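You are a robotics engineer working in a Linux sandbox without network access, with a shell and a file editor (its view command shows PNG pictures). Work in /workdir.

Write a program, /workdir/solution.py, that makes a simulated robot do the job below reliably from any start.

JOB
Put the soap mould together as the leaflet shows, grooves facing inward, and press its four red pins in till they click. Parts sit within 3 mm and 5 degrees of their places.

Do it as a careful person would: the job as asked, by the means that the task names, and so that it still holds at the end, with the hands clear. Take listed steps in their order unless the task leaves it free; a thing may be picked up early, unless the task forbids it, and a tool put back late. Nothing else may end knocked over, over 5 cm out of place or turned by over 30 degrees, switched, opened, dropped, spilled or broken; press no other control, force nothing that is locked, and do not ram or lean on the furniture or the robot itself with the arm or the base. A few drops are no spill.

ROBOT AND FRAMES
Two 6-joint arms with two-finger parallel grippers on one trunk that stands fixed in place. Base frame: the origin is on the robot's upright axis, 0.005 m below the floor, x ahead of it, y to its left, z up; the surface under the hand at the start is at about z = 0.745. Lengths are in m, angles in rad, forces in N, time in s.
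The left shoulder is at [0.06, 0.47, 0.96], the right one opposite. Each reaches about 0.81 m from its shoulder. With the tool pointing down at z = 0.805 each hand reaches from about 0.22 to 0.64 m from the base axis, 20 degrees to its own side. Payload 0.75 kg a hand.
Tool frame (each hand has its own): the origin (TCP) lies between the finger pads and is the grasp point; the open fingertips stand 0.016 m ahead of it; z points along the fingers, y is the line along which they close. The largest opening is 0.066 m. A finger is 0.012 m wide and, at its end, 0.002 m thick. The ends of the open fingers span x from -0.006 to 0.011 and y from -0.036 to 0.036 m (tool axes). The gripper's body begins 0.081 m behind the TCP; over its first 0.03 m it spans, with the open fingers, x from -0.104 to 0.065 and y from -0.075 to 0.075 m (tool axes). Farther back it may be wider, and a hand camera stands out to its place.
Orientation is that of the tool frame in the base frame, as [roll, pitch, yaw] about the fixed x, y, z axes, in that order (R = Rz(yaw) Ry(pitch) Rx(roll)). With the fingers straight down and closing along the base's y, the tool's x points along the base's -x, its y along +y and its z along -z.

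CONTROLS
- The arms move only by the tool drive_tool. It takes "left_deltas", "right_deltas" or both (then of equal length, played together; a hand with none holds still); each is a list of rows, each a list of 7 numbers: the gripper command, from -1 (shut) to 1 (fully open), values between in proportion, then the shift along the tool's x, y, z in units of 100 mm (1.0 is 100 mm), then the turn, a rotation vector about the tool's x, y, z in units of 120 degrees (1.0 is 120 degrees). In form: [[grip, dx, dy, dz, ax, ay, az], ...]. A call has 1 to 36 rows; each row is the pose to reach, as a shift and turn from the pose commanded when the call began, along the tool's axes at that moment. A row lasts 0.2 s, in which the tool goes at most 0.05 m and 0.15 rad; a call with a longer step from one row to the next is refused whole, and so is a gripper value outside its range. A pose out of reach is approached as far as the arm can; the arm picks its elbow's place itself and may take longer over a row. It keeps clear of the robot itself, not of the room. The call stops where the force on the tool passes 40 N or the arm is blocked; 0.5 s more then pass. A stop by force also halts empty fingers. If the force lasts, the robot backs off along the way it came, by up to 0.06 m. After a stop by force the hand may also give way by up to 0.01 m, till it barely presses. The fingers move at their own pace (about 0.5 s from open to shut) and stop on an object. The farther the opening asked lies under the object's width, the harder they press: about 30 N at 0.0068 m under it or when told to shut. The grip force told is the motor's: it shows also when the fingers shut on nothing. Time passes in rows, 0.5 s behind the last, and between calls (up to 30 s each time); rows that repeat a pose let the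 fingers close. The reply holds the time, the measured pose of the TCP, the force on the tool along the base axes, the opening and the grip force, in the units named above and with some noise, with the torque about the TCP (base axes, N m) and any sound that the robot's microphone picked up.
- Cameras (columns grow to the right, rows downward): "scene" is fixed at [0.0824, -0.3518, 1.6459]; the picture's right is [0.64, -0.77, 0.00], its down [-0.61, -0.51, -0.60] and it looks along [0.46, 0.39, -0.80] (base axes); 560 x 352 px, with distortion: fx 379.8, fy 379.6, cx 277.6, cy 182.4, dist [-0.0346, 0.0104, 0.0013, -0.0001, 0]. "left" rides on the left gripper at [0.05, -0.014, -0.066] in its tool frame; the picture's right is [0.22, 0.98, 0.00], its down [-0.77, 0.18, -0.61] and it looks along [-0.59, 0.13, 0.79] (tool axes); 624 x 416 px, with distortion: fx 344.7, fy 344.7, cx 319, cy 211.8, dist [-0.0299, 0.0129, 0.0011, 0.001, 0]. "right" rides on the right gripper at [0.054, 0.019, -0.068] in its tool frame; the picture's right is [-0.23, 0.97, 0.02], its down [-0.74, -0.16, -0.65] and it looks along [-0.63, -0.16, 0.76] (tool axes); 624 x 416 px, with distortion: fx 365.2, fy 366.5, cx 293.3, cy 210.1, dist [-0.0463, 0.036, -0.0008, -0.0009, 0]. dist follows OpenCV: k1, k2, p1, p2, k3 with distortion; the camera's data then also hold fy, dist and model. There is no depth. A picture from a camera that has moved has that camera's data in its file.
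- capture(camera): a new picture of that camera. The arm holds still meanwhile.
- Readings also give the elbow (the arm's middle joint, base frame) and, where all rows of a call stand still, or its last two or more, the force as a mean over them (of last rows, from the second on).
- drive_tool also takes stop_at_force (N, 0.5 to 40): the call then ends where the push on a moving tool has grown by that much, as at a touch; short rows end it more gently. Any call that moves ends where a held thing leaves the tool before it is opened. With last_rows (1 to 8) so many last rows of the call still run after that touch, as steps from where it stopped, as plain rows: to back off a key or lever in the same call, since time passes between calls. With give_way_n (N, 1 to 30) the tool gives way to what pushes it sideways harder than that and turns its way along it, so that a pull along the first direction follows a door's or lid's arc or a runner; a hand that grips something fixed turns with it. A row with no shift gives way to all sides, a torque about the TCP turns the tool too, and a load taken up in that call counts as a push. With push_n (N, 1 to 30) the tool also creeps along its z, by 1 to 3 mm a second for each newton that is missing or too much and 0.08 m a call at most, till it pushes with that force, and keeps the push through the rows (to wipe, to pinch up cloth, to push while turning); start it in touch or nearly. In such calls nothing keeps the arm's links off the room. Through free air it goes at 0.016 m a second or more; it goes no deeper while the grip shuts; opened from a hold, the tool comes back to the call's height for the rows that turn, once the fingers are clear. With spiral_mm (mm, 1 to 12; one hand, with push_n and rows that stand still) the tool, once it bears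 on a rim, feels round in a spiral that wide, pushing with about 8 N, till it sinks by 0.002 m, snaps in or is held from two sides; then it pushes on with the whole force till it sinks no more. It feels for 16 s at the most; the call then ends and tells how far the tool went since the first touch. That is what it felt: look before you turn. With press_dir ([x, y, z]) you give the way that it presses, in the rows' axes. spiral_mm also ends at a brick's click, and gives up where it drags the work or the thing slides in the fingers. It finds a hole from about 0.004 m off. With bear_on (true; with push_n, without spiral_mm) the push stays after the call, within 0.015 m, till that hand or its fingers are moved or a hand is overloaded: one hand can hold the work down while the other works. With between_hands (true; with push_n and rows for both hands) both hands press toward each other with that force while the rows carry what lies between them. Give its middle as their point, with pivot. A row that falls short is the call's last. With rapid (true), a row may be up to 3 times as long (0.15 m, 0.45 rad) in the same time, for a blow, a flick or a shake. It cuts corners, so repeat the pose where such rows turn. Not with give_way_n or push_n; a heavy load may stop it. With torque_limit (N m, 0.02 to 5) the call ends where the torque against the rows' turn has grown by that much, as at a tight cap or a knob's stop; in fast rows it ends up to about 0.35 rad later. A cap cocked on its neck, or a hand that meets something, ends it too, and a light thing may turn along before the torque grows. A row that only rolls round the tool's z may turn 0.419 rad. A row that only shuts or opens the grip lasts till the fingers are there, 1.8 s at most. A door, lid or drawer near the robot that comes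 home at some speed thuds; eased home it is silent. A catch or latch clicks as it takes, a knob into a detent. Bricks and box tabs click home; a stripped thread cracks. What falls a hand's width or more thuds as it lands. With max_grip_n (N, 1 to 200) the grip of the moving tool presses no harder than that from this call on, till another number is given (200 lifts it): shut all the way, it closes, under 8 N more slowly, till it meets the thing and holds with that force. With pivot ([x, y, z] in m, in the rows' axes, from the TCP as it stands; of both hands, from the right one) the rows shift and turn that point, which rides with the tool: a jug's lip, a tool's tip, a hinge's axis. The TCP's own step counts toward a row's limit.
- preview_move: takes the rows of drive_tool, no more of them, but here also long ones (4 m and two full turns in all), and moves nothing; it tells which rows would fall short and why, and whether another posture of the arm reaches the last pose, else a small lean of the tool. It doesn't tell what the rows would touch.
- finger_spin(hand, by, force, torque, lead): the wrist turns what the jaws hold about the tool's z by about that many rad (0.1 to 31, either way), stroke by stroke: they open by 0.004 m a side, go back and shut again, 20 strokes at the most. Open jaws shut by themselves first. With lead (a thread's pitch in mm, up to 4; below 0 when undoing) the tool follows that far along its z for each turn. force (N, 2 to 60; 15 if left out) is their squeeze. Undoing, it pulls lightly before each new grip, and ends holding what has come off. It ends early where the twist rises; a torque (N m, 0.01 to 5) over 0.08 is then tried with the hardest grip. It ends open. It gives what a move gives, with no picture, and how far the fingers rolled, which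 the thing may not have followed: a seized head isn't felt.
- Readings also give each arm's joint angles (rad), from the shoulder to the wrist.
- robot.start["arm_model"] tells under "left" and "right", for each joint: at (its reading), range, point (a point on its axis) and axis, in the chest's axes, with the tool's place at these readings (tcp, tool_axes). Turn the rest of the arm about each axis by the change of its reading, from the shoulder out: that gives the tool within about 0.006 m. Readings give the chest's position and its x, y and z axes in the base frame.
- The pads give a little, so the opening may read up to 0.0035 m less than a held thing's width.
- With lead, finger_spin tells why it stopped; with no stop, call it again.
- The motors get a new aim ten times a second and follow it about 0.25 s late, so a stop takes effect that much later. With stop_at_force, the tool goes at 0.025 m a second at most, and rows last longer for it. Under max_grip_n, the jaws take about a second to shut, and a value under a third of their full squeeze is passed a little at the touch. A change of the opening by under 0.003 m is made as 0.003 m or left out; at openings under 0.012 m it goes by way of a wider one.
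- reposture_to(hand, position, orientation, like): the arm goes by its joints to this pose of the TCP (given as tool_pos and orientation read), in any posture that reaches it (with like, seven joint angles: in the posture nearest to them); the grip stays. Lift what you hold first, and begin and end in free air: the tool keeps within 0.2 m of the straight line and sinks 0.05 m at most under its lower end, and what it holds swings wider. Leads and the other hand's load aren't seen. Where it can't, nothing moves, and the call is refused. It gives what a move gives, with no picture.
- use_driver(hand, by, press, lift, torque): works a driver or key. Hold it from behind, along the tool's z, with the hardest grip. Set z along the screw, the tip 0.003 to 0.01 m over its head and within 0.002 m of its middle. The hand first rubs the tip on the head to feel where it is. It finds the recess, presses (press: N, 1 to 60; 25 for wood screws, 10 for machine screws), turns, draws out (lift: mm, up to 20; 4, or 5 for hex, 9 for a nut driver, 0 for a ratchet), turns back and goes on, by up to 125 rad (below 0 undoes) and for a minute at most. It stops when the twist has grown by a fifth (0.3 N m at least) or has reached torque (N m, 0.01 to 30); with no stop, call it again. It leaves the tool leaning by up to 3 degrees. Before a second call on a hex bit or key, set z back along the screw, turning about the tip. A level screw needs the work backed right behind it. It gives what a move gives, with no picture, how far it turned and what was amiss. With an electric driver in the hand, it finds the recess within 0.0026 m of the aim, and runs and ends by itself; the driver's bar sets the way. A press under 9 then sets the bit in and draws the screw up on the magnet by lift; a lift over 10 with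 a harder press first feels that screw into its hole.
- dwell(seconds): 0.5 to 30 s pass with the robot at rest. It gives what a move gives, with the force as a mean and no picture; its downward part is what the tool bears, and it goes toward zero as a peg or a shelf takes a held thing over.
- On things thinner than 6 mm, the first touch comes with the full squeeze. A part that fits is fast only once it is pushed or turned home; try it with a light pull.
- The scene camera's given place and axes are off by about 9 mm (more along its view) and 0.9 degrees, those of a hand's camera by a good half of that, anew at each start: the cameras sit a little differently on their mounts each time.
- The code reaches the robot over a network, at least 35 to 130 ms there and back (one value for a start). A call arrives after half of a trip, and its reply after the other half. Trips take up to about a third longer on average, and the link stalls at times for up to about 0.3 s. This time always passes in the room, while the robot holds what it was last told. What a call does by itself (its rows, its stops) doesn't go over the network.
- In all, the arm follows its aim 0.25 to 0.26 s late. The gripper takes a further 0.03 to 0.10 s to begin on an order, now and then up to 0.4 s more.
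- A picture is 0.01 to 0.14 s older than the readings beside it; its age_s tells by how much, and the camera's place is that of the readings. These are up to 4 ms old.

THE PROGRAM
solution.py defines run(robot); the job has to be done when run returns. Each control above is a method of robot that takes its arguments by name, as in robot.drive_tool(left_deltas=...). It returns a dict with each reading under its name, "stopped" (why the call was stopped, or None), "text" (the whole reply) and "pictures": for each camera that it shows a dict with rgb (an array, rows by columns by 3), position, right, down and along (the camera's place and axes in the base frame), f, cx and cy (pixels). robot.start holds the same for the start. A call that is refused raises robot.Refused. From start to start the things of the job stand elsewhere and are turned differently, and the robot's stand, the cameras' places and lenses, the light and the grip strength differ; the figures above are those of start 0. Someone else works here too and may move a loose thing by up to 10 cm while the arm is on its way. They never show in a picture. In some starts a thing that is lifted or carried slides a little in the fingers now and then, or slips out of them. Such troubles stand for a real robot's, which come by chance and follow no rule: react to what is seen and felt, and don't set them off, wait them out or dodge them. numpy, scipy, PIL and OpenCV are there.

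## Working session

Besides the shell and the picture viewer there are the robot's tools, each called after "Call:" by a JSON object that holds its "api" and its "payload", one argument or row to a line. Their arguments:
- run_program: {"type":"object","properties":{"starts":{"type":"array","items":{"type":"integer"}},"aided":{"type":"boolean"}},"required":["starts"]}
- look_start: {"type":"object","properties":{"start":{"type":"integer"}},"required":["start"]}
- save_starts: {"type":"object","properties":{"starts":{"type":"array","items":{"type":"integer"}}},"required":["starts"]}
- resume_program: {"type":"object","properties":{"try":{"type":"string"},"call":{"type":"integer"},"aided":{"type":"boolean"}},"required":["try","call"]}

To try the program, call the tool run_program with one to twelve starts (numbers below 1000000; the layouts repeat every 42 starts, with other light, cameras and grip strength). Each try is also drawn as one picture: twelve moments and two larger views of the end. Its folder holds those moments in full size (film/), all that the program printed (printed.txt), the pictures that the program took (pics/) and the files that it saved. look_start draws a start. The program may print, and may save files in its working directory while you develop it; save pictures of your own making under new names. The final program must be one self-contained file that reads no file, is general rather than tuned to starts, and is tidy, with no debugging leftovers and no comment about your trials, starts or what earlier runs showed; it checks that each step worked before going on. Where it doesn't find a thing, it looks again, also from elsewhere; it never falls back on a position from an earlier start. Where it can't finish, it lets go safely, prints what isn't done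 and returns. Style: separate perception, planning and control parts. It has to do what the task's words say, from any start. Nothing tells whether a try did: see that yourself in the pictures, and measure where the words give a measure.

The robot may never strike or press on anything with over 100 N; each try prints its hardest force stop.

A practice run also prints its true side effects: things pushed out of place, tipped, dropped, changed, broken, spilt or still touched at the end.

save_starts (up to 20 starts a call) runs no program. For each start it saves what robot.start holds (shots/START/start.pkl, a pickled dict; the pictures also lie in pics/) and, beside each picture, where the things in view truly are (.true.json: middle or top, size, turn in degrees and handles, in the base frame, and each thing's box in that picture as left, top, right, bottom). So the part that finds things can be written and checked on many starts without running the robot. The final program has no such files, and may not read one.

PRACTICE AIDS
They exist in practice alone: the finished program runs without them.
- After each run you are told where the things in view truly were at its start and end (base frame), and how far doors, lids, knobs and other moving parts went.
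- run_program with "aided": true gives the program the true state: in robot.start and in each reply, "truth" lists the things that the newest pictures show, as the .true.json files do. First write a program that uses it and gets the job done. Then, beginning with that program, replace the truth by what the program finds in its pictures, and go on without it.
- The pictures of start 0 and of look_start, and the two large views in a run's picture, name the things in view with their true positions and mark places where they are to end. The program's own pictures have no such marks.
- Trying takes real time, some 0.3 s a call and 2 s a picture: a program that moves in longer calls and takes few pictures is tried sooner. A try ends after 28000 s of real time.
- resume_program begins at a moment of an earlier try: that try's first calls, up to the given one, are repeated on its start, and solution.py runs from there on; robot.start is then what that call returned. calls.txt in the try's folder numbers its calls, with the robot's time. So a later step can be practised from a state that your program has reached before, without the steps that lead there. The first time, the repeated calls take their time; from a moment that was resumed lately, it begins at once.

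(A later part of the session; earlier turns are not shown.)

```bash
cd /workdir && cat src/j_skills.py src/i_driver.py
```

```text
# ==================================================================================================
# Control: looking, picking and handing over
# ==================================================================================================

PADS = shift(z=0.01)  # where a hand grips, from its TCP
TIP = (0, 0, FINGERTIP)
HAND_AIM = np.array([2, 1, 2, 55, 100, 40])  # tolerances for an open hand, in mm and mrad
GUIDED_AIM = np.array([0.35, 0.35, 0.9, 40, 25, 10])  # and for work among the parts of the mould


class Skills:
    def __init__(self, driver, bench):
        self.driver, self.bench = driver, bench

    def go(self, arm, posture):
        """Takes an arm to a posture through free air, sending the other one to rest if need be."""
        other = self.bench.other(arm)
        crowded = gap_between(arm.balls(posture, loaded=True), other.balls()) < ELBOW_ROOM
        way = plan_transit(self.bench, arm, posture)
        if (crowded or way is None) and not other.load:
            if (away := plan_transit(self.bench, other, other.rest)) is not None:
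                self.driver.transit(other, away)
                way = plan_transit(self.bench, arm, posture)
        if way is None:
            raise Setback(f"the {arm.side} arm finds no free way")
        self.driver.transit(arm, way)

    def stand_by(self, arm, postures, part=None):
        """Takes the free hand to where it can watch a part while the other arm takes some postures."""
        self.driver.jaws[arm] = arm.opening = FULL_OPENING
        self.go(arm, plan_watch(self.bench, arm, postures, part))
        arm.lookout = arm.camera()[:3, 3]

    def look(self, arm, target, distance, earlier=()):
        self.driver.jaws[arm] = arm.opening = FULL_OPENING
        self.go(arm, plan_look(self.bench, arm, target, distance, earlier))
        return self.driver.capture(arm)

    def reach(self, arm, goal, laxity):
        """Takes the open hand straight to a pose, to within some multiple of the usual tolerances."""
        ran, touching = self.driver.glide(arm, goal, stop_at_force=20), self.driver.push[arm] > 5
        if (touching or not ran) and length(offset(arm.tool(), goal)[:3]) > 0.004:
            raise Setback(f"the {arm.side} hand met something")
        self.driver.hem_in(arm, touching)
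        self.driver.settle(arm, PADS, goal @ PADS, laxity * HAND_AIM, tries=3)
        if length(offset(arm.tool() @ PADS, goal @ PADS)[:3]) > 0.008:
            raise Setback(f"the {arm.side} hand fell short")

    def rise(self, arm, height=HOVER):
        """Lifts the hand straight up by a height, or as far as the arm reaches."""
        goals = shift(z=np.linspace(0, height, 13)) @ arm.tool()
        self.driver.glide(arm, goals[np.cumprod(within_reach(arm, goals)).sum() - 1])

    def grip(self, arm, part, width):
        self.driver.set_jaws(arm, 0, rows=4)
        note(" grip", arm.opening / MM, width / MM, self.driver.reading[f"{arm.side}_gripper_force"])  #DBG
        if not max(width - 0.0055, EMPTY_OPENING) < arm.opening < width + 0.003:
            self.driver.set_jaws(arm, max(width, arm.opening) + 0.012)
            raise Setback(f"the {arm.side} hand missed the {part.kind}")
        arm.load, arm.hold, arm.failures = part, inverse(arm.tool()) @ part.pose, 0
        part.seat, part.checked = None, False

    def release(self, arm, room):
        arm.load = None
        self.driver.set_jaws(arm, min(arm.opening + room, FULL_OPENING), rows=3)
        self.driver.hem_in(arm, False)

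    def take(self, arm, part, grasp):
        """Looks at a resting part twice, comes straight down on it and grips it."""
        driver, bench = self.driver, self.bench
        variant = pick_variants(part)[0][pick_costs(bench, arm, part, grasp[None]).argmin()]
        overview = self.look(arm, part.middle, 0.15 + 0.3 * part.size[0])
        if not track_part([overview], bench, part):
            raise Setback(f"the {part.kind} is not where it was")
        hovers = arm.solve(shift(z=HOVER + np.arange(4) * 0.02) @ part.pose @ variant @ grasp.poses)
        self.go(arm, hovers[np.minimum(bench.clearance(*arm.balls(hovers)), 0.008).argmax()])
        close_up = driver.capture(arm)
        if not track_part([overview, close_up], bench, part) or belied([close_up], bench, [part]):
            raise Setback(f"the {part.kind} has been moved")
        goal = part.pose @ variant @ grasp.poses
        driver.jaws[arm] = pick_openings(bench, part, goal[None], grasp.widths[None])[0][0]
        goal = shift(z=max(bench.table - lowest_tip(goal, driver.jaws[arm]) - 0.5 * MM, 0)) @ goal
        self.reach(arm, shift(z=0.03) @ goal, 1.2)
        self.reach(arm, goal, 0.8)
        self.grip(arm, part, grasp.widths)
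        arm.hold = arm.hold @ variant

    def pick(self, arm, part, grasp):
        """Lifts a part; a pin, which could roll off the table, is first taken away from the edge."""
        self.take(arm, part, grasp)
        top = arm.tool()[2, 3] + HOVER + 0.01
        if part.kind == "pin" and (way := plan_inward(self.bench, arm))[:2].any():
            goal = shift(*way) @ arm.tool()
            self.rise(arm, way[2])
            self.driver.glide(arm, goal, LOADED_PACE)
        self.rise(arm, max(top - arm.tool()[2, 3], 0))

    def slide(self, arm, part, grasp, motion):
        """Moves a part along the table without lifting it."""
        self.take(arm, part, grasp)
        try:
            self.driver.glide(arm, shift(z=0.001) @ motion @ arm.tool())
        finally:
            self.release(arm, 0.012)
        self.rise(arm)

    def hand_over(self, giver, grasp):
        driver, bench = self.driver, self.bench
        taker, part = bench.other(giver), giver.load
        self.go(giver, giver.solve(plan_meeting(bench, giver, grasp) @ inverse(giver.hold)))
        self.stand_by(taker, [giver.joints])
        views, planned = [driver.capture(taker), driver.capture(giver)], giver.hold
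        find_load(views, bench, giver, carried=True)
        slip = offset(inverse(giver.hold) @ PADS, inverse(planned) @ PADS)
        if length(slip[:3]) > 0.016 or length(slip[3:]) > 0.35:
            raise Setback(f"the {part.kind} has slid too far in the fingers")
        self.go(taker, taker.solve(part.pose @ grasp.poses @ shift(z=-HOVER)))
        views.append(driver.capture(taker))
        found = find_load(views, bench, giver)
        keep("hold", views, part, bench.parts)  #DBG
        if not found:
            raise Setback(f"the {part.kind} cannot be made out in the {giver.side} hand")
        goal = part.pose @ grasp.poses
        driver.jaws[taker] = grasp.widths + 0.014
        try:
            self.reach(taker, goal @ shift(z=-0.03), 2)
            self.reach(taker, goal, 0.8)
            self.grip(taker, part, grasp.widths)
            self.release(giver, 0.018)
        finally:
            idle = giver if taker.load else taker
            driver.glide(idle, plan_retreat(bench, idle), LOADED_PACE)

    def put_down(self, arm, goal):
        driver, part = self.driver, arm.load
        self.go(arm, arm.solve(shift(z=HOVER + 0.02) @ goal))
        for height in (0.02, *np.arange(0.012, -0.011, -0.003)):
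            if not driver.glide(arm, shift(z=height) @ goal) or driver.push[arm] > 3:
                break
        self.release(arm, 0.02)
        part.pose = goal @ arm.hold
        self.rise(arm)

    def press_home(self, pin):
        """Bears down on a pin with the shut fingertips, harder and harder till it clicks."""
        driver, bench = self.driver, self.bench
        arm, goal = plan_press(bench, pin)
        edge = apply(inverse(goal), pin.top)
        driver.jaws[arm] = 0
        self.go(arm, arm.solve(shift(z=HOVER) @ goal))
        self.stand_by(bench.other(arm), [arm.joints, arm.solve(goal)], pin)
        self.inspect(pin)
        if pin.checked:
            return
        goal = shift(*pin.top - apply(goal, edge)) @ goal
        self.reach(arm, shift(z=0.006) @ goal, 0.7)
        driver.hem_in(arm)
        clicks, force, home = driver.clicks, 2, pin.top[2] - bench.misses(pin)[0, 2]
        point = apply(arm.tool(), edge)
        while driver.clicks == clicks and force < 36 and point[2] > home - 0.004:
            ran = driver.press(arm, point, np.r_[pin.top[:2], point[2] - 0.002], force)
            before, point = point, apply(arm.tool(), edge)
            note(" press", force, driver.push[arm], (point - np.r_[pin.top[:2], home]) / MM, np.array(driver.reading[f"{arm.side}_ft_force"]))  #DBG
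            sunk = before[2] - point[2]
            force = max(force + 3 * (sunk < 0.0015) - 3 * (sunk > 0.004), 2) if ran else np.inf
        if driver.clicks > clicks and force < 36:  # the catch takes a little short of home
            driver.press(arm, point, np.r_[pin.top[:2], point[2] - 0.002], force)
        pin.checked = driver.clicks > clicks or abs(point[2] - home) < 0.0035
        pin.pose = bench.seat_pose("pin", pin.seat) @ shift(z=0 if pin.checked else max(point[2] - home, 0))
        driver.press(arm, point, point + [0, 0, 0.006], -3)
        self.rise(arm)

    def coax_home(self, wall):
        """Gives a short wall that rests in the notches, or a wall under it, a push so that it drops home."""
        driver, bench = self.driver, self.bench
        arm, touch, opening, part, step = plan_coax(bench, wall)
        contact, back = inverse(part.pose) @ touch, shift(*-STAND_OFF * unit(step))
        driver.jaws[arm] = opening
        self.go(arm, arm.solve(shift(z=HOVER) @ back @ touch))
        self.stand_by(bench.other(arm), [arm.joints, arm.solve(touch)], wall)
        self.inspect(wall)
        if wall.checked:
            return
        touch = part.pose @ contact
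        self.reach(arm, shift(z=0.03) @ back @ touch, 1.5)
        self.reach(arm, shift(z=0.002) @ back @ touch, 1)
        goal = shift(*step) @ shift(z=-0.4 * length(step)) @ touch  # sinking, so as not to hold the wall up
        driver.hem_in(arm)
        driver.glide(arm, goal, CREEPING_PACE)
        lag = np.inf
        for _ in range(2):
            point = apply(arm.tool(), TIP)
            left = apply(goal, TIP) - point
            note(" pushed", -left @ unit(step) / MM, -left / MM, np.array(driver.reading[f"{arm.side}_ft_force"]))  #DBG
            gain, lag = lag - left @ unit(step), left @ unit(step)
            if lag < 0.8 * MM or gain < 0.5 * MM:
                break
            driver.inch(arm, point, left, gauge(wall.pose, GUIDED_AIM))
        note(" pushed", (apply(arm.tool(), TIP) - apply(goal, TIP)) @ unit(step) / MM, np.array(driver.reading[f"{arm.side}_ft_force"]))  #DBG
        driver.glide(arm, back @ arm.tool())
        self.rise(arm)
        self.inspect(wall)
        if not wall.checked and len(wall.pushes) % 5 == 0:
            raise Setback("the short wall does not drop home")

    def inspect(self, part):
        """Measures where a part that has been let go in the mould has come to rest."""
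        bench = self.bench
        views = [self.driver.capture(arm) for arm in bench.arms]
        found = find_seated(views, bench, part)
        keep("placed", views, part, bench.parts)  #DBG
        if found:
            track_mould(views, bench)
            bench.judge(part)
        if not found or part.seat is None:
            raise Setback(f"the {part.kind} does not sit in its place")

    def draw_base(self, arm, tool, hook, distance):
        """Hooks the shut fingers behind the liner and draws the base toward the robot."""
        driver, base = self.driver, self.bench.base
        way, fingers = -base.pose[:3, 1], finger_points(0, np.linspace(FINGERTIP, 0, 17)).reshape(-1, 3)
        low = apply(inverse(base.pose) @ tool, fingers) - hook
        slack = low[low[:, 2] < LINER[2] * MM, 1].min()
        driver.jaws[arm] = 0
        self.go(arm, arm.solve(shift(z=HOVER) @ tool))
        self.reach(arm, shift(z=0.01) @ tool, 1.5)
        driver.glide(arm, shift(z=-0.004) @ tool)
        for aim in np.arange(0.004, slack + distance + 0.04, 0.004):
            ran = driver.drag(arm, shift(*aim * way) @ shift(z=-0.008) @ tool)
            moved = arm.tool()[:3, 3] - tool[:3, 3]
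            note(" drag", aim / MM, moved @ base.pose[:3, :3] / MM, np.array(driver.reading[f"{arm.side}_ft_force"]))  #DBG
            if not ran or moved @ way > slack + distance - 0.003:
                break
        base.pose = drawn(base, hook, moved @ way - slack)
        self.rise(arm)


# ==================================================================================================
# Control: setting a part into its seat while the other hand's camera watches
# ==================================================================================================

OVER, UNDER = 0.0022, 0.0028  # how far over a gate a part is centred, and how far under it is then sent
STEP_DOWN = 0.005  # so little that a part which is caught bears only a few newtons
FLOOR, LEDGE = (0.0, "base"), (LAP, "long wall")  # the seat and the notches' floor, taken as gates
HEAD_START = 0.005  # by which one end of a bar goes in before the other
LODGING = 5  # mm by which a short wall is set toward the robot, so that the notches guide and bear it
AIR_AIM = np.array([2, 2, 2, 15, 8, 3.5])  # tolerances for a bar in free air, in mm and mrad
PIN_AIM = np.array([2, 2, 2, 14, 14, 200])
SETTING_AIM = np.array([1.3, 1.5, 3.5])  # tolerances for the ends of a long wall as it is let go, in mm


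class Fitting:
    """One hand's work of setting its load into a seat.

    The part is turned only in free air; among the other parts it is guided by pure shifts.
    """

    def __init__(self, skills, arm, index):
        self.skills, self.driver, self.bench = skills, skills.driver, skills.bench
        self.arm, self.part, self.index = arm, arm.load, index
        self.gates = GATES[self.part.kind][:1 if self.part.kind == "short wall" else None]
        self.catches = dict.fromkeys([*self.gates, FLOOR, LEDGE], 0)  # how often it was caught at each
        self.seen = False  # whether the part has been made out since it was carried
        self.choose_variant(0)
        self.aim_at(self.gates[0])

    def choose_variant(self, reluctance):
        arm, variants = self.arm, seat_variants(self.part)[0]
        costs = place_costs(self.bench, arm, self.part, self.index, grasp_of(arm), 0.03)[:, 0]
        costs += reluctance * travel(arm.joints, arm.solve(self.seat @ variants @ inverse(arm.hold)))
        if not np.isfinite(costs.min()):
            raise Setback(f"the {self.part.kind} has slid too far in the fingers")
        self.variant = variants[costs.argmin()]

    def aim_at(self, gate):
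        """Aims at a gate: clear of the liner, and elsewhere a little otherwise after each catch."""
        count = self.catches[gate]
        radius = np.sqrt(count) if self.part.kind == "pin" else 0.15 * count
        spiral = radius * np.array([np.cos(2.4 * count), np.sin(2.4 * count)])
        self.aside = MM * np.array([0, -0.7 - 0.5 * min(count, 4)] if gate[1] == "base" else spiral)
< truncated lines 281-411 >
...the way
            return self.guide(0.012 - self.level)
        if self.part.kind == "short wall":  # it finds its laps best by its own weight
            self.aim_at(LEDGE)
            return self.guide(OVER, trims=1)
        self.aim_at(FLOOR)
        if self.part.kind != "long wall":
            self.aside = np.zeros(2)
            return self.guide(-0.1 * MM, force=5)
        for inward in (0.15 * MM, 0.8 * MM):  # till an end lies against the liner
            self.aside = np.array([0, inward])
            self.guide(0)
            self.watch()
            gaps = self.leads()[1] @ self.seat[:3, 1] - inward
            if gaps.min() < 0 or gaps.max() < 0.8 * MM:
                break

    def stands_square(self, laxity):
        """Whether a long wall that has been set down is near enough its place to be let go."""
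        ways = self.leads()[1] @ self.seat[:3, :3] - np.r_[self.aside, 0]
        note(" square", laxity, -ways / MM)  #DBG
        return (np.abs(ways) < laxity * SETTING_AIM * MM).all()

    def let_go(self):
        part = self.part
        self.skills.release(self.arm, 0.026 if part.kind == "long wall" else 0.014)
        part.pose, part.seat = part.pose @ inverse(self.variant), self.index
        self.skills.rise(self.arm)

    def perform(self):
        self.approach()
        checkpoint(self.skills.job, "over")  #DBG
        try:
            self.go_in()
        except Setback:
            self.aim_at(self.gates[0])
            if not self.pending().any():  # to lift it now could carry other parts along
                self.let_go()
            raise
        self.let_go()
        if self.part.kind != "pin":
            self.driver.set_jaws(self.arm, FULL_OPENING, rows=1)
            self.skills.inspect(self.part)
# ==================================================================================================
# Control: driving the soft arms. A joint moves only once its command leads it by more than its
# play. Pure shifts are carried out precisely; turns are not, and very small ones are left out.
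# ==================================================================================================

ROW_SHIFT, ROW_TURN = 0.1, 120 * DEG  # the units of drive_tool
LEAST_TURN = 0.011
FREE_PACE, LOADED_PACE, SLOW_PACE = (0.042, 0.13), (0.036, 0.12), (0.012, 0.06)  # most in one row
CREEPING_PACE = 0.003, 0.02
JOINT_GRAIN = np.array([0.6, 0.8, 1.0, 1.2, 1.2, 1.2]) * 1e-3  # the least motion that shows
SAG = np.array([0, -10, 5, 2, -5, 0]) * 1e-3  # the lead that bears the arm's weight
PLAY = np.array([4.2, 27.5, 6.3, 2.3, 2.3, 3.0]) * 1e-3  # the shoulder's is per metre of reach
STIFFNESS = np.array([90, 290, 200, 55, 75, 40])  # N m per rad
EASE = np.array([0.6, 0.85, 0.5, 0, 0, 0])  # the share of its play by which an idle joint may be led
DOUBT = 0.006  # how far the record of a joint's command may be out
DRAG_DOWN, WALL_WEIGHT = 2.3, 0.9  # N, as they show at the wrist


def read_joints(reading, side):
    """Joint angles that agree with the tool's reading and, where that is coarse, with their own."""
    tcp = frame(Rotation.from_euler("xyz", reading[f"{side}_orientation"]).as_matrix(),
                np.subtract(reading[f"{side}_tool_pos"], SHOULDER[side]))
    joints = solve_joints(tcp)
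    misfit = np.copysign(np.delete(reading[f"{side}_joint angles"], 2), joints) - joints
    slopes = (solve_joints(nudge(tcp, 1e-6 * np.eye(6)[3:])) - joints) / 1e-6
    return joints + np.linalg.solve(slopes @ slopes.T + np.eye(3), slopes @ misfit) @ slopes


def play(joints):
    return PLAY * [1, length(link_frames(joints)[3][:2, 3]), 1, 1, 1, 1]


def gauge(pose, tolerances):
    """Turns twists into multiples of some tolerances along and about a pose's axes, in mm and mrad."""
    return np.kron(np.eye(2), pose[:3, :3].T) / np.array(tolerances)[:, None] / MM


def within_reach(arm, tools):
    """Whether the arm can take these poses, at a pinch."""
    return joint_margin(arm.solve(tools)) > min(joint_margin(arm.joints) - 0.02, -0.08)


class Driver:
    """Turns joint paths into rows for drive_tool, and keeps the arms' models up to date."""

    def __init__(self, robot):
        self.robot, self.arms = robot, []
        for side in SIDES:
            tool = shift(*SHOULDER[side]) @ link_frames(read_joints(robot.start, side))[-1]
            picture = robot.capture(camera=side)["pictures"][side]
            self.arms.append(Arm(side, inverse(tool) @ camera_pose(picture), picture))
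        self.push, self.clicks = {}, 0
        self.take_in(robot.start)
        self.command = {arm: arm.joints - SAG for arm in self.arms}
        self.jaws = {arm: FULL_OPENING for arm in self.arms}
        self.drift = {}  # by how much the record has been amended, for an arm that is hemmed in

    def take_in(self, reading):
        self.reading = {key: value for key, value in reading.items() if key != "pictures"}  #DBG
        self.clicks += any(sound in reading.get("text", "") for sound in ("snap", "click"))
        for arm in self.arms:
            arm.joints, arm.opening = read_joints(reading, arm.side), reading[f"{arm.side}_opening"]
            wrist = apply(arm.tool(), [0, 0, -WRIST_TO_TCP])
            wrench = np.r_[reading[f"{arm.side}_ft_force"], reading[f"{arm.side}_wrist_torque"]]
            torque = -arm.jacobian(wrist)[:, 1] @ wrench
            self.push[arm] = torque / length(wrist[:2] - arm.mount[:2, 3]) - DRAG_DOWN
            if arm.load:
                arm.load.pose = arm.tool() @ arm.hold
                self.push[arm] += WALL_WEIGHT * ("wall" in arm.load.kind)

    def capture(self, arm=None):
        name = arm.side if arm else "scene"
        return View(self.robot.capture(camera=name)["pictures"][name], self.arms, arm)

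    def send(self, arm, commands, **options):
        """Plays joint commands, one to a row; tells whether all of them ran."""
        start, stopped = arm.joints, False
        for first in range(0, len(commands), 36):
            origin = link_frames(self.command[arm] + SAG)[-1]
            poses = link_frames(np.array(commands[first:first + 36]) + SAG)[-1]
            rows = offset(inverse(origin) @ poses, np.eye(4))
            for row, previous in zip(rows, [np.zeros(6), *rows]):
                if length(row[3:] - previous[3:]) < LEAST_TURN:
                    row[3:] = previous[3:]
            grip = np.full(len(rows), np.clip(2 * self.jaws[arm] / FULL_OPENING - 1, -1, 1))
            deltas = np.c_[grip, rows[:, :3] / ROW_SHIFT, rows[:, 3:] / ROW_TURN]
            try:
                reply = self.robot.drive_tool(**{f"{arm.side}_deltas": deltas.tolist()}, **options)
            except self.robot.Refused as refusal:
                raise Setback(f"the {arm.side} arm refused a move") from refusal
            self.take_in(reply)
            self.command[arm] = solve_joints(origin @ nudge(np.eye(4), rows[-1])) - SAG
            if stopped := bool(reply["stopped"]):
                break
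        if stopped:
            self.command[arm] = arm.joints - SAG
        elif self.push[arm] < 1.5:
            self.reckon_command(arm, start, [*commands[:-1], self.command[arm]])
        for hand in self.arms:
            if hand.load and hand.opening < EMPTY_OPENING:
                raise Setback(f"the {hand.load.kind} slipped out of the {hand.side} hand")
        return not stopped

    def reckon_command(self, arm, start, commands):
        """Renews the record of the command from where the joints are and which way they came."""
        expected, width, motion = start, play(arm.joints), arm.joints - start
        for command in commands:
            expected = np.clip(expected, command - width, command + width)
        unforeseen = (expected == start) & (np.abs(motion) > 2.5 * JOINT_GRAIN)
        lead = np.where(unforeseen, np.sign(motion) * width, commands[-1] - expected)
        amendment = arm.joints + lead - commands[-1]
        if arm in self.drift:
            amendment = np.clip(self.drift[arm] + amendment, -DOUBT, DOUBT) - self.drift[arm]
            self.drift[arm] += amendment
        self.command[arm] = commands[-1] + amendment

    def hem_in(self, arm, hemmed=True):
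        """Notes whether the tool may be held back by what it touches, so that trims don't wind it up."""
        if hemmed:
            self.drift.setdefault(arm, np.zeros(6))
        else:
            self.drift.pop(arm, None)

    def rows(self, arm, commands, pace):
        """Thins a path of joint commands out to as few rows as the pace allows."""
        commands = joint_path([self.command[arm], *commands], 0.008)
        poses = link_frames(commands)[-1]
        steps = offset(poses[1:], poses[:-1])
        time = np.r_[0, np.cumsum((length(steps.reshape(-1, 2, 3)) / pace).max(1))]
        count = int(time[-1]) + 1
        return [*commands[np.searchsorted(time, np.arange(1, count) * time[-1] / count)], commands[-1]]

    def transit(self, arm, way):
        self.hem_in(arm, False)
        rows = self.rows(arm, way[1:], LOADED_PACE if arm.load else FREE_PACE)
        if not self.send(arm, rows + rows[-1:]) or travel(arm.joints, way[-1]) > 0.25:
            raise Setback(f"the {arm.side} arm was stopped on its way")

    def glide(self, arm, goal, pace=SLOW_PACE, **options):
        """Takes up the joints' play, then moves the tool along a straight line."""
        twist = offset(goal, arm.tool())
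        count = int(max(length(twist[:3]) / pace[0], length(twist[3:]) / pace[1])) + 1
        path = nudge(arm.tool(), np.linspace(0, twist, count + 1)[1:])
        if not within_reach(arm, path).all():
            raise Setback(f"the {arm.side} arm cannot reach that far")
        commands, reached = [self.command[arm]], arm.joints
        for joints in arm.solve(path):
            moving = np.abs(joints - reached) > JOINT_GRAIN
            lead = np.sign(joints - reached) * play(joints)
            for aim in (reached, joints) if len(commands) == 1 else (joints,):
                commands.append(np.where(moving, aim + lead, commands[-1]))
            reached = np.where(moving, joints, reached)
        return self.send(arm, joint_path(commands, 0.14)[1:], **options)

    def best_shift(self, arm, slopes, wanted, guess):
        """The pure shift of the command that does most of what is wanted, and what it leaves undone."""
        joints_per_shift = np.linalg.inv(arm.jacobian(arm.tool()[:3, 3]))[:, :3]
        widths = np.outer((0.8, 1.15), play(arm.joints))[:, None]
        slack = np.clip(self.command[arm] - arm.joints, -play(arm.joints), play(arm.joints))
        present = self.command[arm] - arm.joints + slack * (widths / play(arm.joints) - 1)
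        for reach, step in ((0.008, 0.0008), (0.0012, 0.0002)):
            shifts = guess + grid(*[span(reach, step)] * 3)
            leads = present + shifts @ joints_per_shift.T
            left = wanted - (leads - np.clip(leads, -widths, widths)) @ slopes.T
            shrug = np.maximum(widths - leads, 0)[0, :, 1]  # the shoulder is best kept ready to sink
            best = np.argmin((left ** 2).sum(2).mean(0) + length(shifts) / 0.04 + shrug / 0.012)
            guess = shifts[best]
        return guess, left[:, best].mean(0)

    def best_command(self, arm, slopes, wanted):
        """The command that does what is wanted with the fewest joints, reversed as little as may be."""
        present, width, options = self.command[arm] - arm.joints, play(arm.joints), []
        for used in grid(*[(0, 1)] * 6):
            columns = slopes * used
            change = np.linalg.solve(columns.T @ columns + np.eye(6) / 0.1 ** 2, columns.T @ wanted)
            scatter = 0.3 * JOINT_GRAIN ** 2 + (0.08 * (np.sign(change) * width - present)) ** 2
            cost = np.sum((columns @ change - wanted) ** 2) + (columns ** 2 @ scatter).sum()
            options.append((cost, change))
        change = min(options, key=lambda option: option[0])[1]
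        at_ease = np.clip(present, -EASE * width, EASE * width)
        return arm.joints + np.where(change != 0, change + np.sign(change) * width, at_ease)

    def trim(self, arm, point, twist, weights):
        """Makes up a small twist about a point that rides with the tool, if it can by a pure shift."""
        slopes, wanted = weights @ arm.jacobian(point), weights @ twist
        step, left = self.best_shift(arm, slopes, wanted, twist[:3])
        if np.abs(left).max() < 0.9:
            note("   shift", step / MM, left)  #DBG
            return self.shift_by(arm, step)
        command = self.best_command(arm, slopes, wanted)
        poses = link_frames(np.array([self.command[arm], command]))[-1]
        rows = self.rows(arm, [command], FREE_PACE)
        if length(offset(*poses)[3:]) < 1.5 * LEAST_TURN:  # so go by a detour within the shoulder's play
            detour = 1.5 * np.copysign(play(arm.joints), arm.joints - command) * np.eye(6)[1]
            rows = [command + detour, command]
        note("   turn", (command - self.command[arm]) * 1e3, len(rows))  #DBG
        return self.send(arm, rows)

    def inch(self, arm, point, way, weights):
        """Moves a point that rides with the tool a short way, by a pure shift."""
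        step, _ = self.best_shift(arm, weights @ arm.jacobian(point), weights[:, :3] @ way, way)
        note("   shift", step / MM, _)  #DBG
        return self.shift_by(arm, step)

    def shift_by(self, arm, step):
        steps = np.linspace(0, step, int(length(step) / 0.005) + 2)[1:]
        pose = link_frames(self.command[arm] + SAG)[-1]
        return self.send(arm, solve_joints(shift(*steps.T) @ pose) - SAG)

    def settle(self, arm, riding, goal, tolerances, tries):
        """Trims a frame that rides with the tool to a goal; tells whether it came near enough."""
        weights = gauge(goal, tolerances)
        for attempt in range(tries + 1):
            pose, patience = arm.tool() @ riding, 1 + 0.5 * attempt / tries
            twist = offset(goal, pose)
            note("  settle", gauge(goal, np.ones(6)) @ twist, self.push[arm])  #DBG
            if np.abs(weights @ twist).max() < patience:
                return True
            if attempt < tries:
                self.trim(arm, pose[:3, 3], twist, weights / patience)
        return False

    def press(self, arm, point, aim, force):
        """Shifts a point that rides with the tool to an aim, where it is to bear down with a force."""
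        slopes = arm.jacobian(point)[:3]
        bend = -force * slopes[2] / STIFFNESS
        lead = bend + np.clip(bend / 0.004, -1, 1) * play(arm.joints)
        return self.shift_by(arm, aim - point + slopes @ (arm.joints + lead - self.command[arm]))

    def drag(self, arm, goal):
        """Commands a pose, however far the tool trails it."""
        return self.send(arm, self.rows(arm, [arm.solve(goal)], CREEPING_PACE))

    def set_jaws(self, arm, opening, rows=2):
        self.jaws[arm] = opening
        self.send(arm, [self.command[arm]] * rows)
```

```bash
cd /workdir && sed -n 395,591p src/h_routes.py; du -sh runs/* | sort -h | tail -8
```

```text
    return tool


@dataclass
class Step:
    """The next thing to do with a part, and the cost of its whole route to a seat."""
    cost: float
    target: object  # a grasp, a pose of the tool or the index of a seat
    action: str
    arm: Arm
    part: Part


class Router:
    """Plans by which hands, grasps and halts on the table the parts of one kind go to their seats."""

    def __init__(self, bench, kind):
        self.bench, self.sample = bench, Part(kind, np.eye(4), bench.base.scale)
        self.grasps = {arm: usable_grasps(arm, self.sample) for arm in bench.arms}
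        self.passes = {arm: hand_over_costs(bench, self.sample, arm, own, self.grasps[bench.other(arm)])
                       for arm, own in self.grasps.items()}

    def onward(self, index, places, handling):
        """The costs of going on to a seat: from each hand's grasps, and from each resting place."""
        bench, held, own = self.bench, {}, {}
        for arm, grasps in self.grasps.items():
            own[arm] = grasps.costs + 2 * bench.whim(len(grasps.costs))
            held[arm] = own[arm] + place_costs(bench, arm, self.sample, index, grasps).min(0)
        for arm in bench.arms * 3:
            resting = places + np.min([(handling[each] + held[each]).min(1) for each in bench.arms], 0)
            passed = (self.passes[arm] + held[bench.other(arm)]).min(1)
            halted = np.inf if "divider" in self.sample.kind else (handling[arm] + resting[:, None]).min(0)
            held[arm] = np.minimum(held[arm], own[arm] + np.minimum(passed, halted))
        return held, resting

    def steps_in_hand(self, arm, index, held, poses, resting):
        bench, part, other = self.bench, arm.load, self.bench.other(arm)
        passed = hand_over_costs(bench, part, arm, grasp_of(arm), self.grasps[other])[0] + held[other]
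        fitted = place_costs(bench, arm, part, index, grasp_of(arm), 0.03).min()
        taken, distrust = self.grasps[other][passed.argmin()], 3 ** min(arm.failures, 5) - 1
        return [Step(fitted + distrust, index, "fit", arm, part),
                Step(passed.min() + distrust / 2, taken, "hand over", arm, part),
                Step(*plan_put_down(bench, arm, poses, resting), "put down", arm, part)]

    def next_step(self, seats):
        """Shares the parts out among the open seats, and gives the step to begin with."""
        bench, kind, table = self.bench, self.sample.kind, []
        poses, places = resting_places(bench, self.sample)
        handling = {arm: np.array([table_costs(bench, arm, pose @ own.poses, own.widths) for pose in poses])
                    for arm, own in self.grasps.items()}
        onward = [self.onward(index, places, handling) for index in seats]
        for arm in [arm for arm in bench.arms if arm.load]:
            table.append([self.steps_in_hand(arm, index, held, poses, resting)
                          for index, (held, resting) in zip(seats, onward)])
        for part in [part for part in bench.loose if part.kind == kind]:
            picks = {arm: pick_costs(bench, arm, part, grasps).min(0) for arm, grasps in self.grasps.items()}
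            totals = [{arm: picks[arm] + held[arm] for arm in picks} for held, _ in onward]
            table.append([[Step(costs.min(), self.grasps[arm][costs.argmin()], "pick", arm, part)
                           for arm, costs in total.items()] for total in totals])
        table = [[min(steps, key=lambda step: step.cost) for steps in row] for row in table]
        costs = np.reshape([[min(step.cost, 999) for step in row] for row in table], (-1, len(seats)))
        note(" costs", costs)  #DBG
        in_hand = np.c_[[row[0].action != "pick" for row in table]]  # these have the first claim
        shares = zip(*linear_sum_assignment(np.where(in_hand, 1.3 * costs - 200, costs)))
        options = [(table[j][k], k) for j, k in shares if costs[j, k] < 999]
        step = min(options, key=lambda option: self.rank(*option))[0] if options else None
        if not step or step.action == "pick" and any(arm.load for arm in bench.arms):
            raise Setback(f"there is no way to put in a {kind}")
        return step

    def rank(self, step, order):
        """What is in a hand goes first, then what lies in the way; of long parts, the far one first."""
        far_first = order * ("long" in step.part.kind)
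        return step.action == "pick", step.part not in self.bench.strays, far_first, step.cost


# ==================================================================================================
# Planning: making room, by clearing the base, drawing it nearer or sliding the block off a pin
# ==================================================================================================

DRAW_COST, SLIDE_COST = 3.0, 3.0
LEEWAY = 0.038  # how far either may end from where it stood
FRICTION_RADIUS = 0.15  # the distance from the base's middle at which the table's friction acts


def plan_clearing(bench, kind):
    """If other parts bar the seats of a kind: the arm, the one to take away first, and the grasp."""
    barring, steps = bench.covers(kind), []
    barring += [part for part in bench.strays if (kind, part.kind) == ("long wall", "short wall")]
    if not barring:
        return None
    if kind == "long wall" and not bench.covers("short wall") and not lacking(bench, kind):
        for part, arm in itertools.product(barring, bench.arms):
            grasps = usable_grasps(arm, part)
            costs = pick_costs(bench, arm, part, grasps).min(0) + grasps.costs
            steps.append(Step(costs.min(), grasps[costs.argmin()], "pick", arm, part))
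    step = min(steps, key=lambda step: step.cost, default=None)
    if not step or not np.isfinite(step.cost):
        raise Setback(f"a {kind} is missing from under other parts")
    return step.arm, step.part, step.target


def far_side_cost(bench):
    wall = Part("long wall", np.eye(4), bench.base.scale)
    usable = [(arm, usable_grasps(arm, wall)) for arm in bench.arms]
    return min((place_costs(bench, arm, wall, 0, own) + own.costs).min() for arm, own in usable)


def drawn(base, hook, distance):
    """The base's pose after a point on it has been drawn some way toward the robot."""
    lever = np.array([-hook[1], hook[0]]) / FRICTION_RADIUS
    slide = np.linalg.solve(np.eye(2) + np.outer(lever, lever), [0, -distance])
    return base.pose @ shift(*slide) @ turn("z", lever @ slide / FRICTION_RADIUS)


def plan_hook(bench, arm, hook):
    """The tool's pose, and its cost, with the shut fingertips on the board just behind the liner."""
    azimuth, tilt, roll = grid(np.arange(-90, 91, 15), np.arange(15, 60, 5), np.arange(0, 360, 15)).T * DEG
    tools = turn("z", azimuth) @ turn("y", np.pi - tilt) @ turn("z", roll) @ shift(z=-FINGERTIP)
    tools = shift(*apply(bench.base.pose, hook + [0, 0.014, 0])) @ shift(z=-lowest_tip(tools, 0)) @ tools
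    costs = reach_costs(arm, tools, 0.1) + body_costs(bench, arm, tools, 0.008)
    costs += 8 * (tools[:, :3, 2] @ bench.base.pose[:3, 1]) ** 2
    return tools[costs.argmin()], costs.min()


def plan_draw(bench):
    """The arm, its pose, the point on the liner's far edge and the distance to draw it; or None."""
    base, pose = bench.base, bench.base.pose
    best, least = None, far_side_cost(bench)
    gaps = np.array([part.gap_to(base) for part in bench.loose])
    note("far side", least)  #DBG
    for along in span(0.09, 0.03) if least > DRAW_COST else ():
        hook = np.array([along, LINER[1] / 2 * MM, BOARD[2] * MM]) * base.scale
        plans = [(*plan_hook(bench, arm, hook), arm) for arm in bench.arms]
        tool, strain, arm = min(plans, key=lambda plan: plan[1])
        for distance in np.arange(0.012, 0.06, 0.007):
            base.pose = drawn(base, hook, distance)
            stray = offset(base.pose, bench.homes["base"].pose)
            if length(stray[:2]) < LEEWAY and abs(stray[5]) < 20 * DEG:
                crowding = np.minimum(gaps, 0.012) - [part.gap_to(base) for part in bench.loose]
                cost = DRAW_COST + 0.2 * strain + far_side_cost(bench)
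                cost += (crowding.max(initial=0) / 0.008) ** 2
                if cost < least:
                    best, least = (arm, tool, hook, distance), cost
            base.pose = pose
    note("draw", least, *((best[0].side, best[1][:3, 2], best[2] / MM, best[3] / MM) if best else ()))  #DBG
    return best


def easiest_pick(bench, part):
    return min(pick_costs(bench, arm, part, usable_grasps(arm, part)).min() for arm in bench.arms)


def block_slides(bench, block):
    """The motions along the table that the block has room for, those that leave the pins freest first."""
    home = bench.homes.setdefault("block", Part("block", block.pose, block.scale))
    x, y, yaw = grid(span(0.04, 0.005), span(0.04, 0.005), span(0.16, 0.08)).T[:, None] * np.c_[0:1:4j]
    motions = shift(x, y) @ shift(*block.middle) @ turn("z", yaw) @ shift(*-block.middle)
    poses, costs = motions[-1] @ block.pose, 2 * np.hypot(x[-1], y[-1])
    free = bench.insets(block, poses) > min(*bench.insets(block, block.pose[None]), 0.03)
    free &= length(apply(motions[-1], block.middle) - home.middle) < LEEWAY
    free &= np.abs(np.sin(yaw_of(poses) - yaw_of(home.pose))) < 0.3
    for part in bench.resting:
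        if part is not block and part.gap_to(block) < 0.09:
            balls = part.balls()
            gaps = np.array([block.distance(apply(inverse(stage) @ part.pose, balls[:, :3])) - balls[:, 3]
                             for stage in motions])
            free &= gaps.min((0, 2)) > min(gaps[0].min(), 0.007) - 0.001
            if part.kind == "pin":
                costs += shortage(gaps[-1], 0.065, -0.02).sum(1)
    return motions[-1, free][np.argsort(costs[free])]


def plan_slide(bench):
    """If the block makes a pin hard to take: the arm, the block, a grasp and the motion to slide it by."""
    block = next((part for part in bench.loose if part.kind == "block"), None)
    near = [part for part in bench.loose if block and part.kind == "pin" and part.gap_to(block) < 0.05]
    before = np.minimum([easiest_pick(bench, pin) for pin in near], 99)
    if not (before > SLIDE_COST - 2 * bench.setbacks).any():
        return None
    grasps, pose = grasps_of(block), block.pose
    picks = [pick_costs(bench, arm, block, grasps)[0] + grasps.costs for arm in bench.arms]
    for motion in block_slides(bench, block)[:40]:
        tools = motion @ pose @ grasps.poses
        costs = np.add(picks, [body_costs(bench, arm, tools, 0.008) for arm in bench.arms])
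        costs += shortage(finger_room(bench, tools, grasps.widths + 0.008, [block]), 0.008, 0.002)
        if np.isfinite(costs.min()):
            block.pose = motion @ pose
            gain = sum(before - np.minimum([easiest_pick(bench, pin) for pin in near], 99))
            block.pose = pose
            note(" block slide", before, gain, (apply(motion, block.middle) - block.middle) / MM)  #DBG
            if gain > 1 / (1 + bench.setbacks):
                hand, k = np.unravel_index(costs.argmin(), costs.shape)
                return bench.arms[hand], block, grasps[k], motion
            if before.max() < 99:
                break
    return None
1.2G	runs/044_start235
1.2G	runs/044_start268
1.2G	runs/052_start295
1.3G	runs/052_start291
1.4G	runs/052_start292
1.5G	runs/052_start294
2.1G	runs/052_start290
3.7G	runs/052_start293
```

```bash
cd /workdir && sed -n 278,415p src/j_skills.py; cat dev/act_swing.py; cat tools/sub.py
```

```text
        radius = np.sqrt(count) if self.part.kind == "pin" else 0.15 * count
        spiral = radius * np.array([np.cos(2.4 * count), np.sin(2.4 * count)])
        self.aside = MM * np.array([0, -0.7 - 0.5 * min(count, 4)] if gate[1] == "base" else spiral)
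        if self.part.kind == "short wall":
            sideways = -0.6 if gate == LEDGE else 0.35 * (-1) ** count * ((count % 7 + 1) // 2)
            self.aside = MM * np.array([-LODGING * SEATS["short wall"][self.index][1, 0], sideways])
        self.gate, self.level = gate, gate[0] * MM * self.part.scale

    @property
    def seat(self):
        return self.bench.seat_pose(self.part.kind, self.index)

    def goal(self, height, tilt=0.0):
        """Where the part should be with its lower end at a height over the gate."""
        height += self.level + abs(tilt) * CORNER_Y * MM
        berth = self.bench.berth(self.part.kind, self.index, self.gate)
        return berth @ shift(*self.aside, height) @ turn("y", tilt) @ self.variant

    def leads(self):
        """The part's points that are to pass the gate, and their ways to where they are to pass it."""
        passing = self.seat @ shift(*self.aside, self.level) @ self.variant
        proper, actual = self.bench.crossings(self.part.kind, self.index, self.gate)
        points = apply(self.part.pose @ inverse(passing), proper)
        return points, actual - points

    def heights(self):
        return -self.leads()[1][:, 2]

    def pending(self):
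        """Which of these points are not through: still over the gate, or gone down beside it."""
        astray = np.abs(self.leads()[1] @ self.seat[:3, :2]) / MM
        return (self.heights() > -1.2 * MM) | (astray > (8, 2.5 if "divider" in self.part.kind else 8)).any(1)

    def watch(self):
        """Measures the part and the mould anew; tells whether the part was made out."""
        views = [self.driver.capture(arm) for arm in self.bench.arms]
        found = find_load(views, self.bench, self.arm, carried=not self.seen)
        self.seen |= found
        keep("watch", views, self.part, self.bench.parts)  #DBG
        track_mould(views, self.bench, self.arm if found else None)
        note(" AT", self.level / MM, -self.leads()[1] @ self.seat[:3, :3] / MM, "push", self.driver.push[self.arm], "" if found else "BLIND")  #DBG
        keep("watch", views, self.part, self.bench.parts)  #DBG
        return found

    def approach(self):
        arm, watcher = self.arm, self.bench.other(self.arm)
        heights = OVER, -self.level, HOVER + 0.015 - self.level
        postures = [arm.solve(self.goal(height) @ inverse(arm.hold)) for height in heights]
        self.skills.go(arm, postures[-1])
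        self.skills.stand_by(watcher, postures)
        self.watch()
        self.choose_variant(1.0)

    def slant(self):
        """The tilt that sends one end ahead: that which is farther from the hand."""
        if self.part.kind in ("pin", "long wall"):
            return 0.0
        side = -np.copysign(1, (self.variant @ inverse(self.arm.hold) @ PADS)[0, 3])
        return side * HEAD_START / length(np.subtract(*self.leads()[0]))

    def line_up(self):
        """Turns the part to suit its seat while it sinks through free air, the joints' play taken up."""
        arm, driver = self.arm, self.driver
        driver.hem_in(arm, False)
        for laxity in (1, 1.3, 1.8):
            tilt, tolerances = self.slant(), laxity * (PIN_AIM if self.part.kind == "pin" else AIR_AIM)
            for height in (0.036, 0.024):
                driver.glide(arm, self.goal(height, tilt) @ inverse(arm.hold))
            if not self.watch():
                raise Setback(f"the {self.part.kind} cannot be made out in the {arm.side} hand")
            for height in np.linspace(self.heights().min() - 0.003, 0.008, 5):
                if driver.settle(arm, arm.hold, self.goal(height, self.slant()), tolerances, tries=1):
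                    return

    def guide(self, height, leading=slice(None), force=2, trims=4):
        """Shifts the part till its leading points are a height over the gate, or under it, or it bears."""
        def wanted():
            ways = self.leads()[1][leading]
            return np.r_[ways.mean(0)[:2], height + (ways[:, 2].min() if height < 0 else ways[:, 2].max())]

        for extra in range(-int(abs(wanted()[2]) / STEP_DOWN), trims + 1):
            point, way, extra = self.leads()[0][leading].mean(0), wanted(), max(extra, 0)
            centred = length(way[:2]) < (0.4 + 0.06 * extra) * MM
            if way[2] > -1 * MM if height < 0 else centred and abs(way[2]) < 1.5 * MM:
                break
            way[2] = np.clip(way[2] - 0.6 * MM * extra * (height < 0), -STEP_DOWN, 2 * STEP_DOWN)
            engaged = self.gate != self.gates[0] or self.heights().min() + way[2] < 1.5 * MM
            self.driver.hem_in(self.arm, engaged)
            self.driver.inch(self.arm, point, way, gauge(self.seat, GUIDED_AIM))
            note("  guide", height / MM, -self.leads()[1] @ self.seat[:3, :3] / MM, self.driver.push[self.arm])  #DBG
            lag = self.leads()[0][leading, 2].mean() - point[2] - way[2]
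            if lag > 1.5 * MM and self.driver.push[self.arm] > force:
                break

    def thread(self, gate):
        """Takes the part through a gate, its lower end first; tells whether the way down is open."""
        first = gate == self.gates[0]
        self.aim_at(gate)
        for _ in range(4):
            pending, heights = self.pending(), self.heights()
            if not pending.any():
                break
            leading = pending & ((heights < heights[pending].min() + 0.0025) | (gate[1] == "base"))
            if not 0.8 * MM < heights[leading].min() < 0.006:
                self.guide(0.005, leading, trims=0)
                self.watch()
            self.guide(OVER, leading, trims=7)
            for depth in (UNDER, 1.6 * UNDER):  # farther, if it is too near the gate to tell
                self.guide(-min(depth, self.level), leading, force=2 if first and pending.all() else 3.5)
                self.watch()
                if not -2 * MM < self.heights()[leading].max() < -0.6 * MM:
                    break
            if self.pending()[leading].any():
                note("CAUGHT", self.part.kind, self.index, self.gate[0], leading, self.pending())  #DBG
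                self.catches[gate] += 1
                if first and self.pending().all() or abs(self.part.pose[2, 0]) > 0.07:
                    return False
            self.aim_at(gate)
        note("THROUGH", self.part.kind, self.index, self.gate[0], self.pending(), "attempt", self.catches[gate])  #DBG
        return not self.pending().any()

    def go_in(self):
        for attempt in range(7):
            self.line_up()
            if all(self.thread(gate) for gate in self.gates):
                self.set_down()
                if self.part.kind != "long wall" or self.stands_square(1 + attempt / 4):
                    return
            self.aim_at(self.gates[0])
            self.guide(0.005, trims=0)
        raise Setback(f"the {self.part.kind} does not go in")

    def set_down(self):
        if self.part.kind == "pin":  # it would jam if it were held all the way
            return self.guide(0.012 - self.level)
        if self.part.kind == "short wall":  # it finds its laps best by its own weight
            self.aim_at(LEDGE)
            return self.guide(OVER, trims=1)
# dev only: passes bars to a grasp at another tilt than the program believes, as if they had swung, to exercise the recovery
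def act(job):
    bench,skills,driver=job.bench,job.skills,job.driver
    rng=np.random.default_rng(int(abs(bench.arms[0].picture['f'])*1e3))
    left={'long wall':.2,'short wall':.3,'long divider':.5,'short divider':.5}
    pick=Skills.pick
    def new_pick(self,arm,part,grasp):
        pick(self,arm,part,grasp)
        if rng.random()<left.get(part.kind,0) and grasp.widths<.02 and part.kind==bench.due_seats[0][0]:
            taker=bench.other(arm);G=usable_grasps(taker,part)
            G=G[(abs(apply(G.poses,[[0,0,.016]])[:,0,0])>.05)&(G.widths<.02)&(G.poses[:,2,2]<0)]
            holds=inverse(G.poses);angle=-np.sign(holds[:,0,3])*(rng.uniform(.9,1.6) if 'short d' in part.kind else rng.uniform(.65,1.))
            swing=shift(z=.01)@turn('y',angle)@shift(z=-.01)
            A=Grasps(inverse(swing@holds),G.widths,G.costs)
            c=G.costs+np.minimum(place_costs(bench,taker,part,bench.due_seats[0][1],G).min(0),9)+hand_over_costs(bench,part,arm,grasp_of(arm),A)[0]+np.where(taker.clears(part,A.poses),0,np.inf)
            if np.isfinite(c.min()):
                k=c.argmin();del left[part.kind]
                self.hand_over(arm,A[k])
                note('TEXT INJECT',part.kind,angle[k],harness.gdesc(part,G[k]))
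                taker.hold=inverse(swing[k])@taker.hold;part.pose=taker.tool()@taker.hold
    Skills.pick=new_pick
    job.work()
import glob
def sub(f,a,b):
    f=glob.glob('/workdir/src/'+f+'*')[0] if '/' not in f else f
    s=open(f).read();assert s.count(a)==1,(f,s.count(a),a);open(f,'w').write(s.replace(a,b))
def between(f,a,b,new):
    f=glob.glob('/workdir/src/'+f+'*')[0] if '/' not in f else f
    s=open(f).read();i=s.index(a);j=s.index(b,i+1) if b else len(s);open(f,'w').write(s[:i]+new+s[j:])
```

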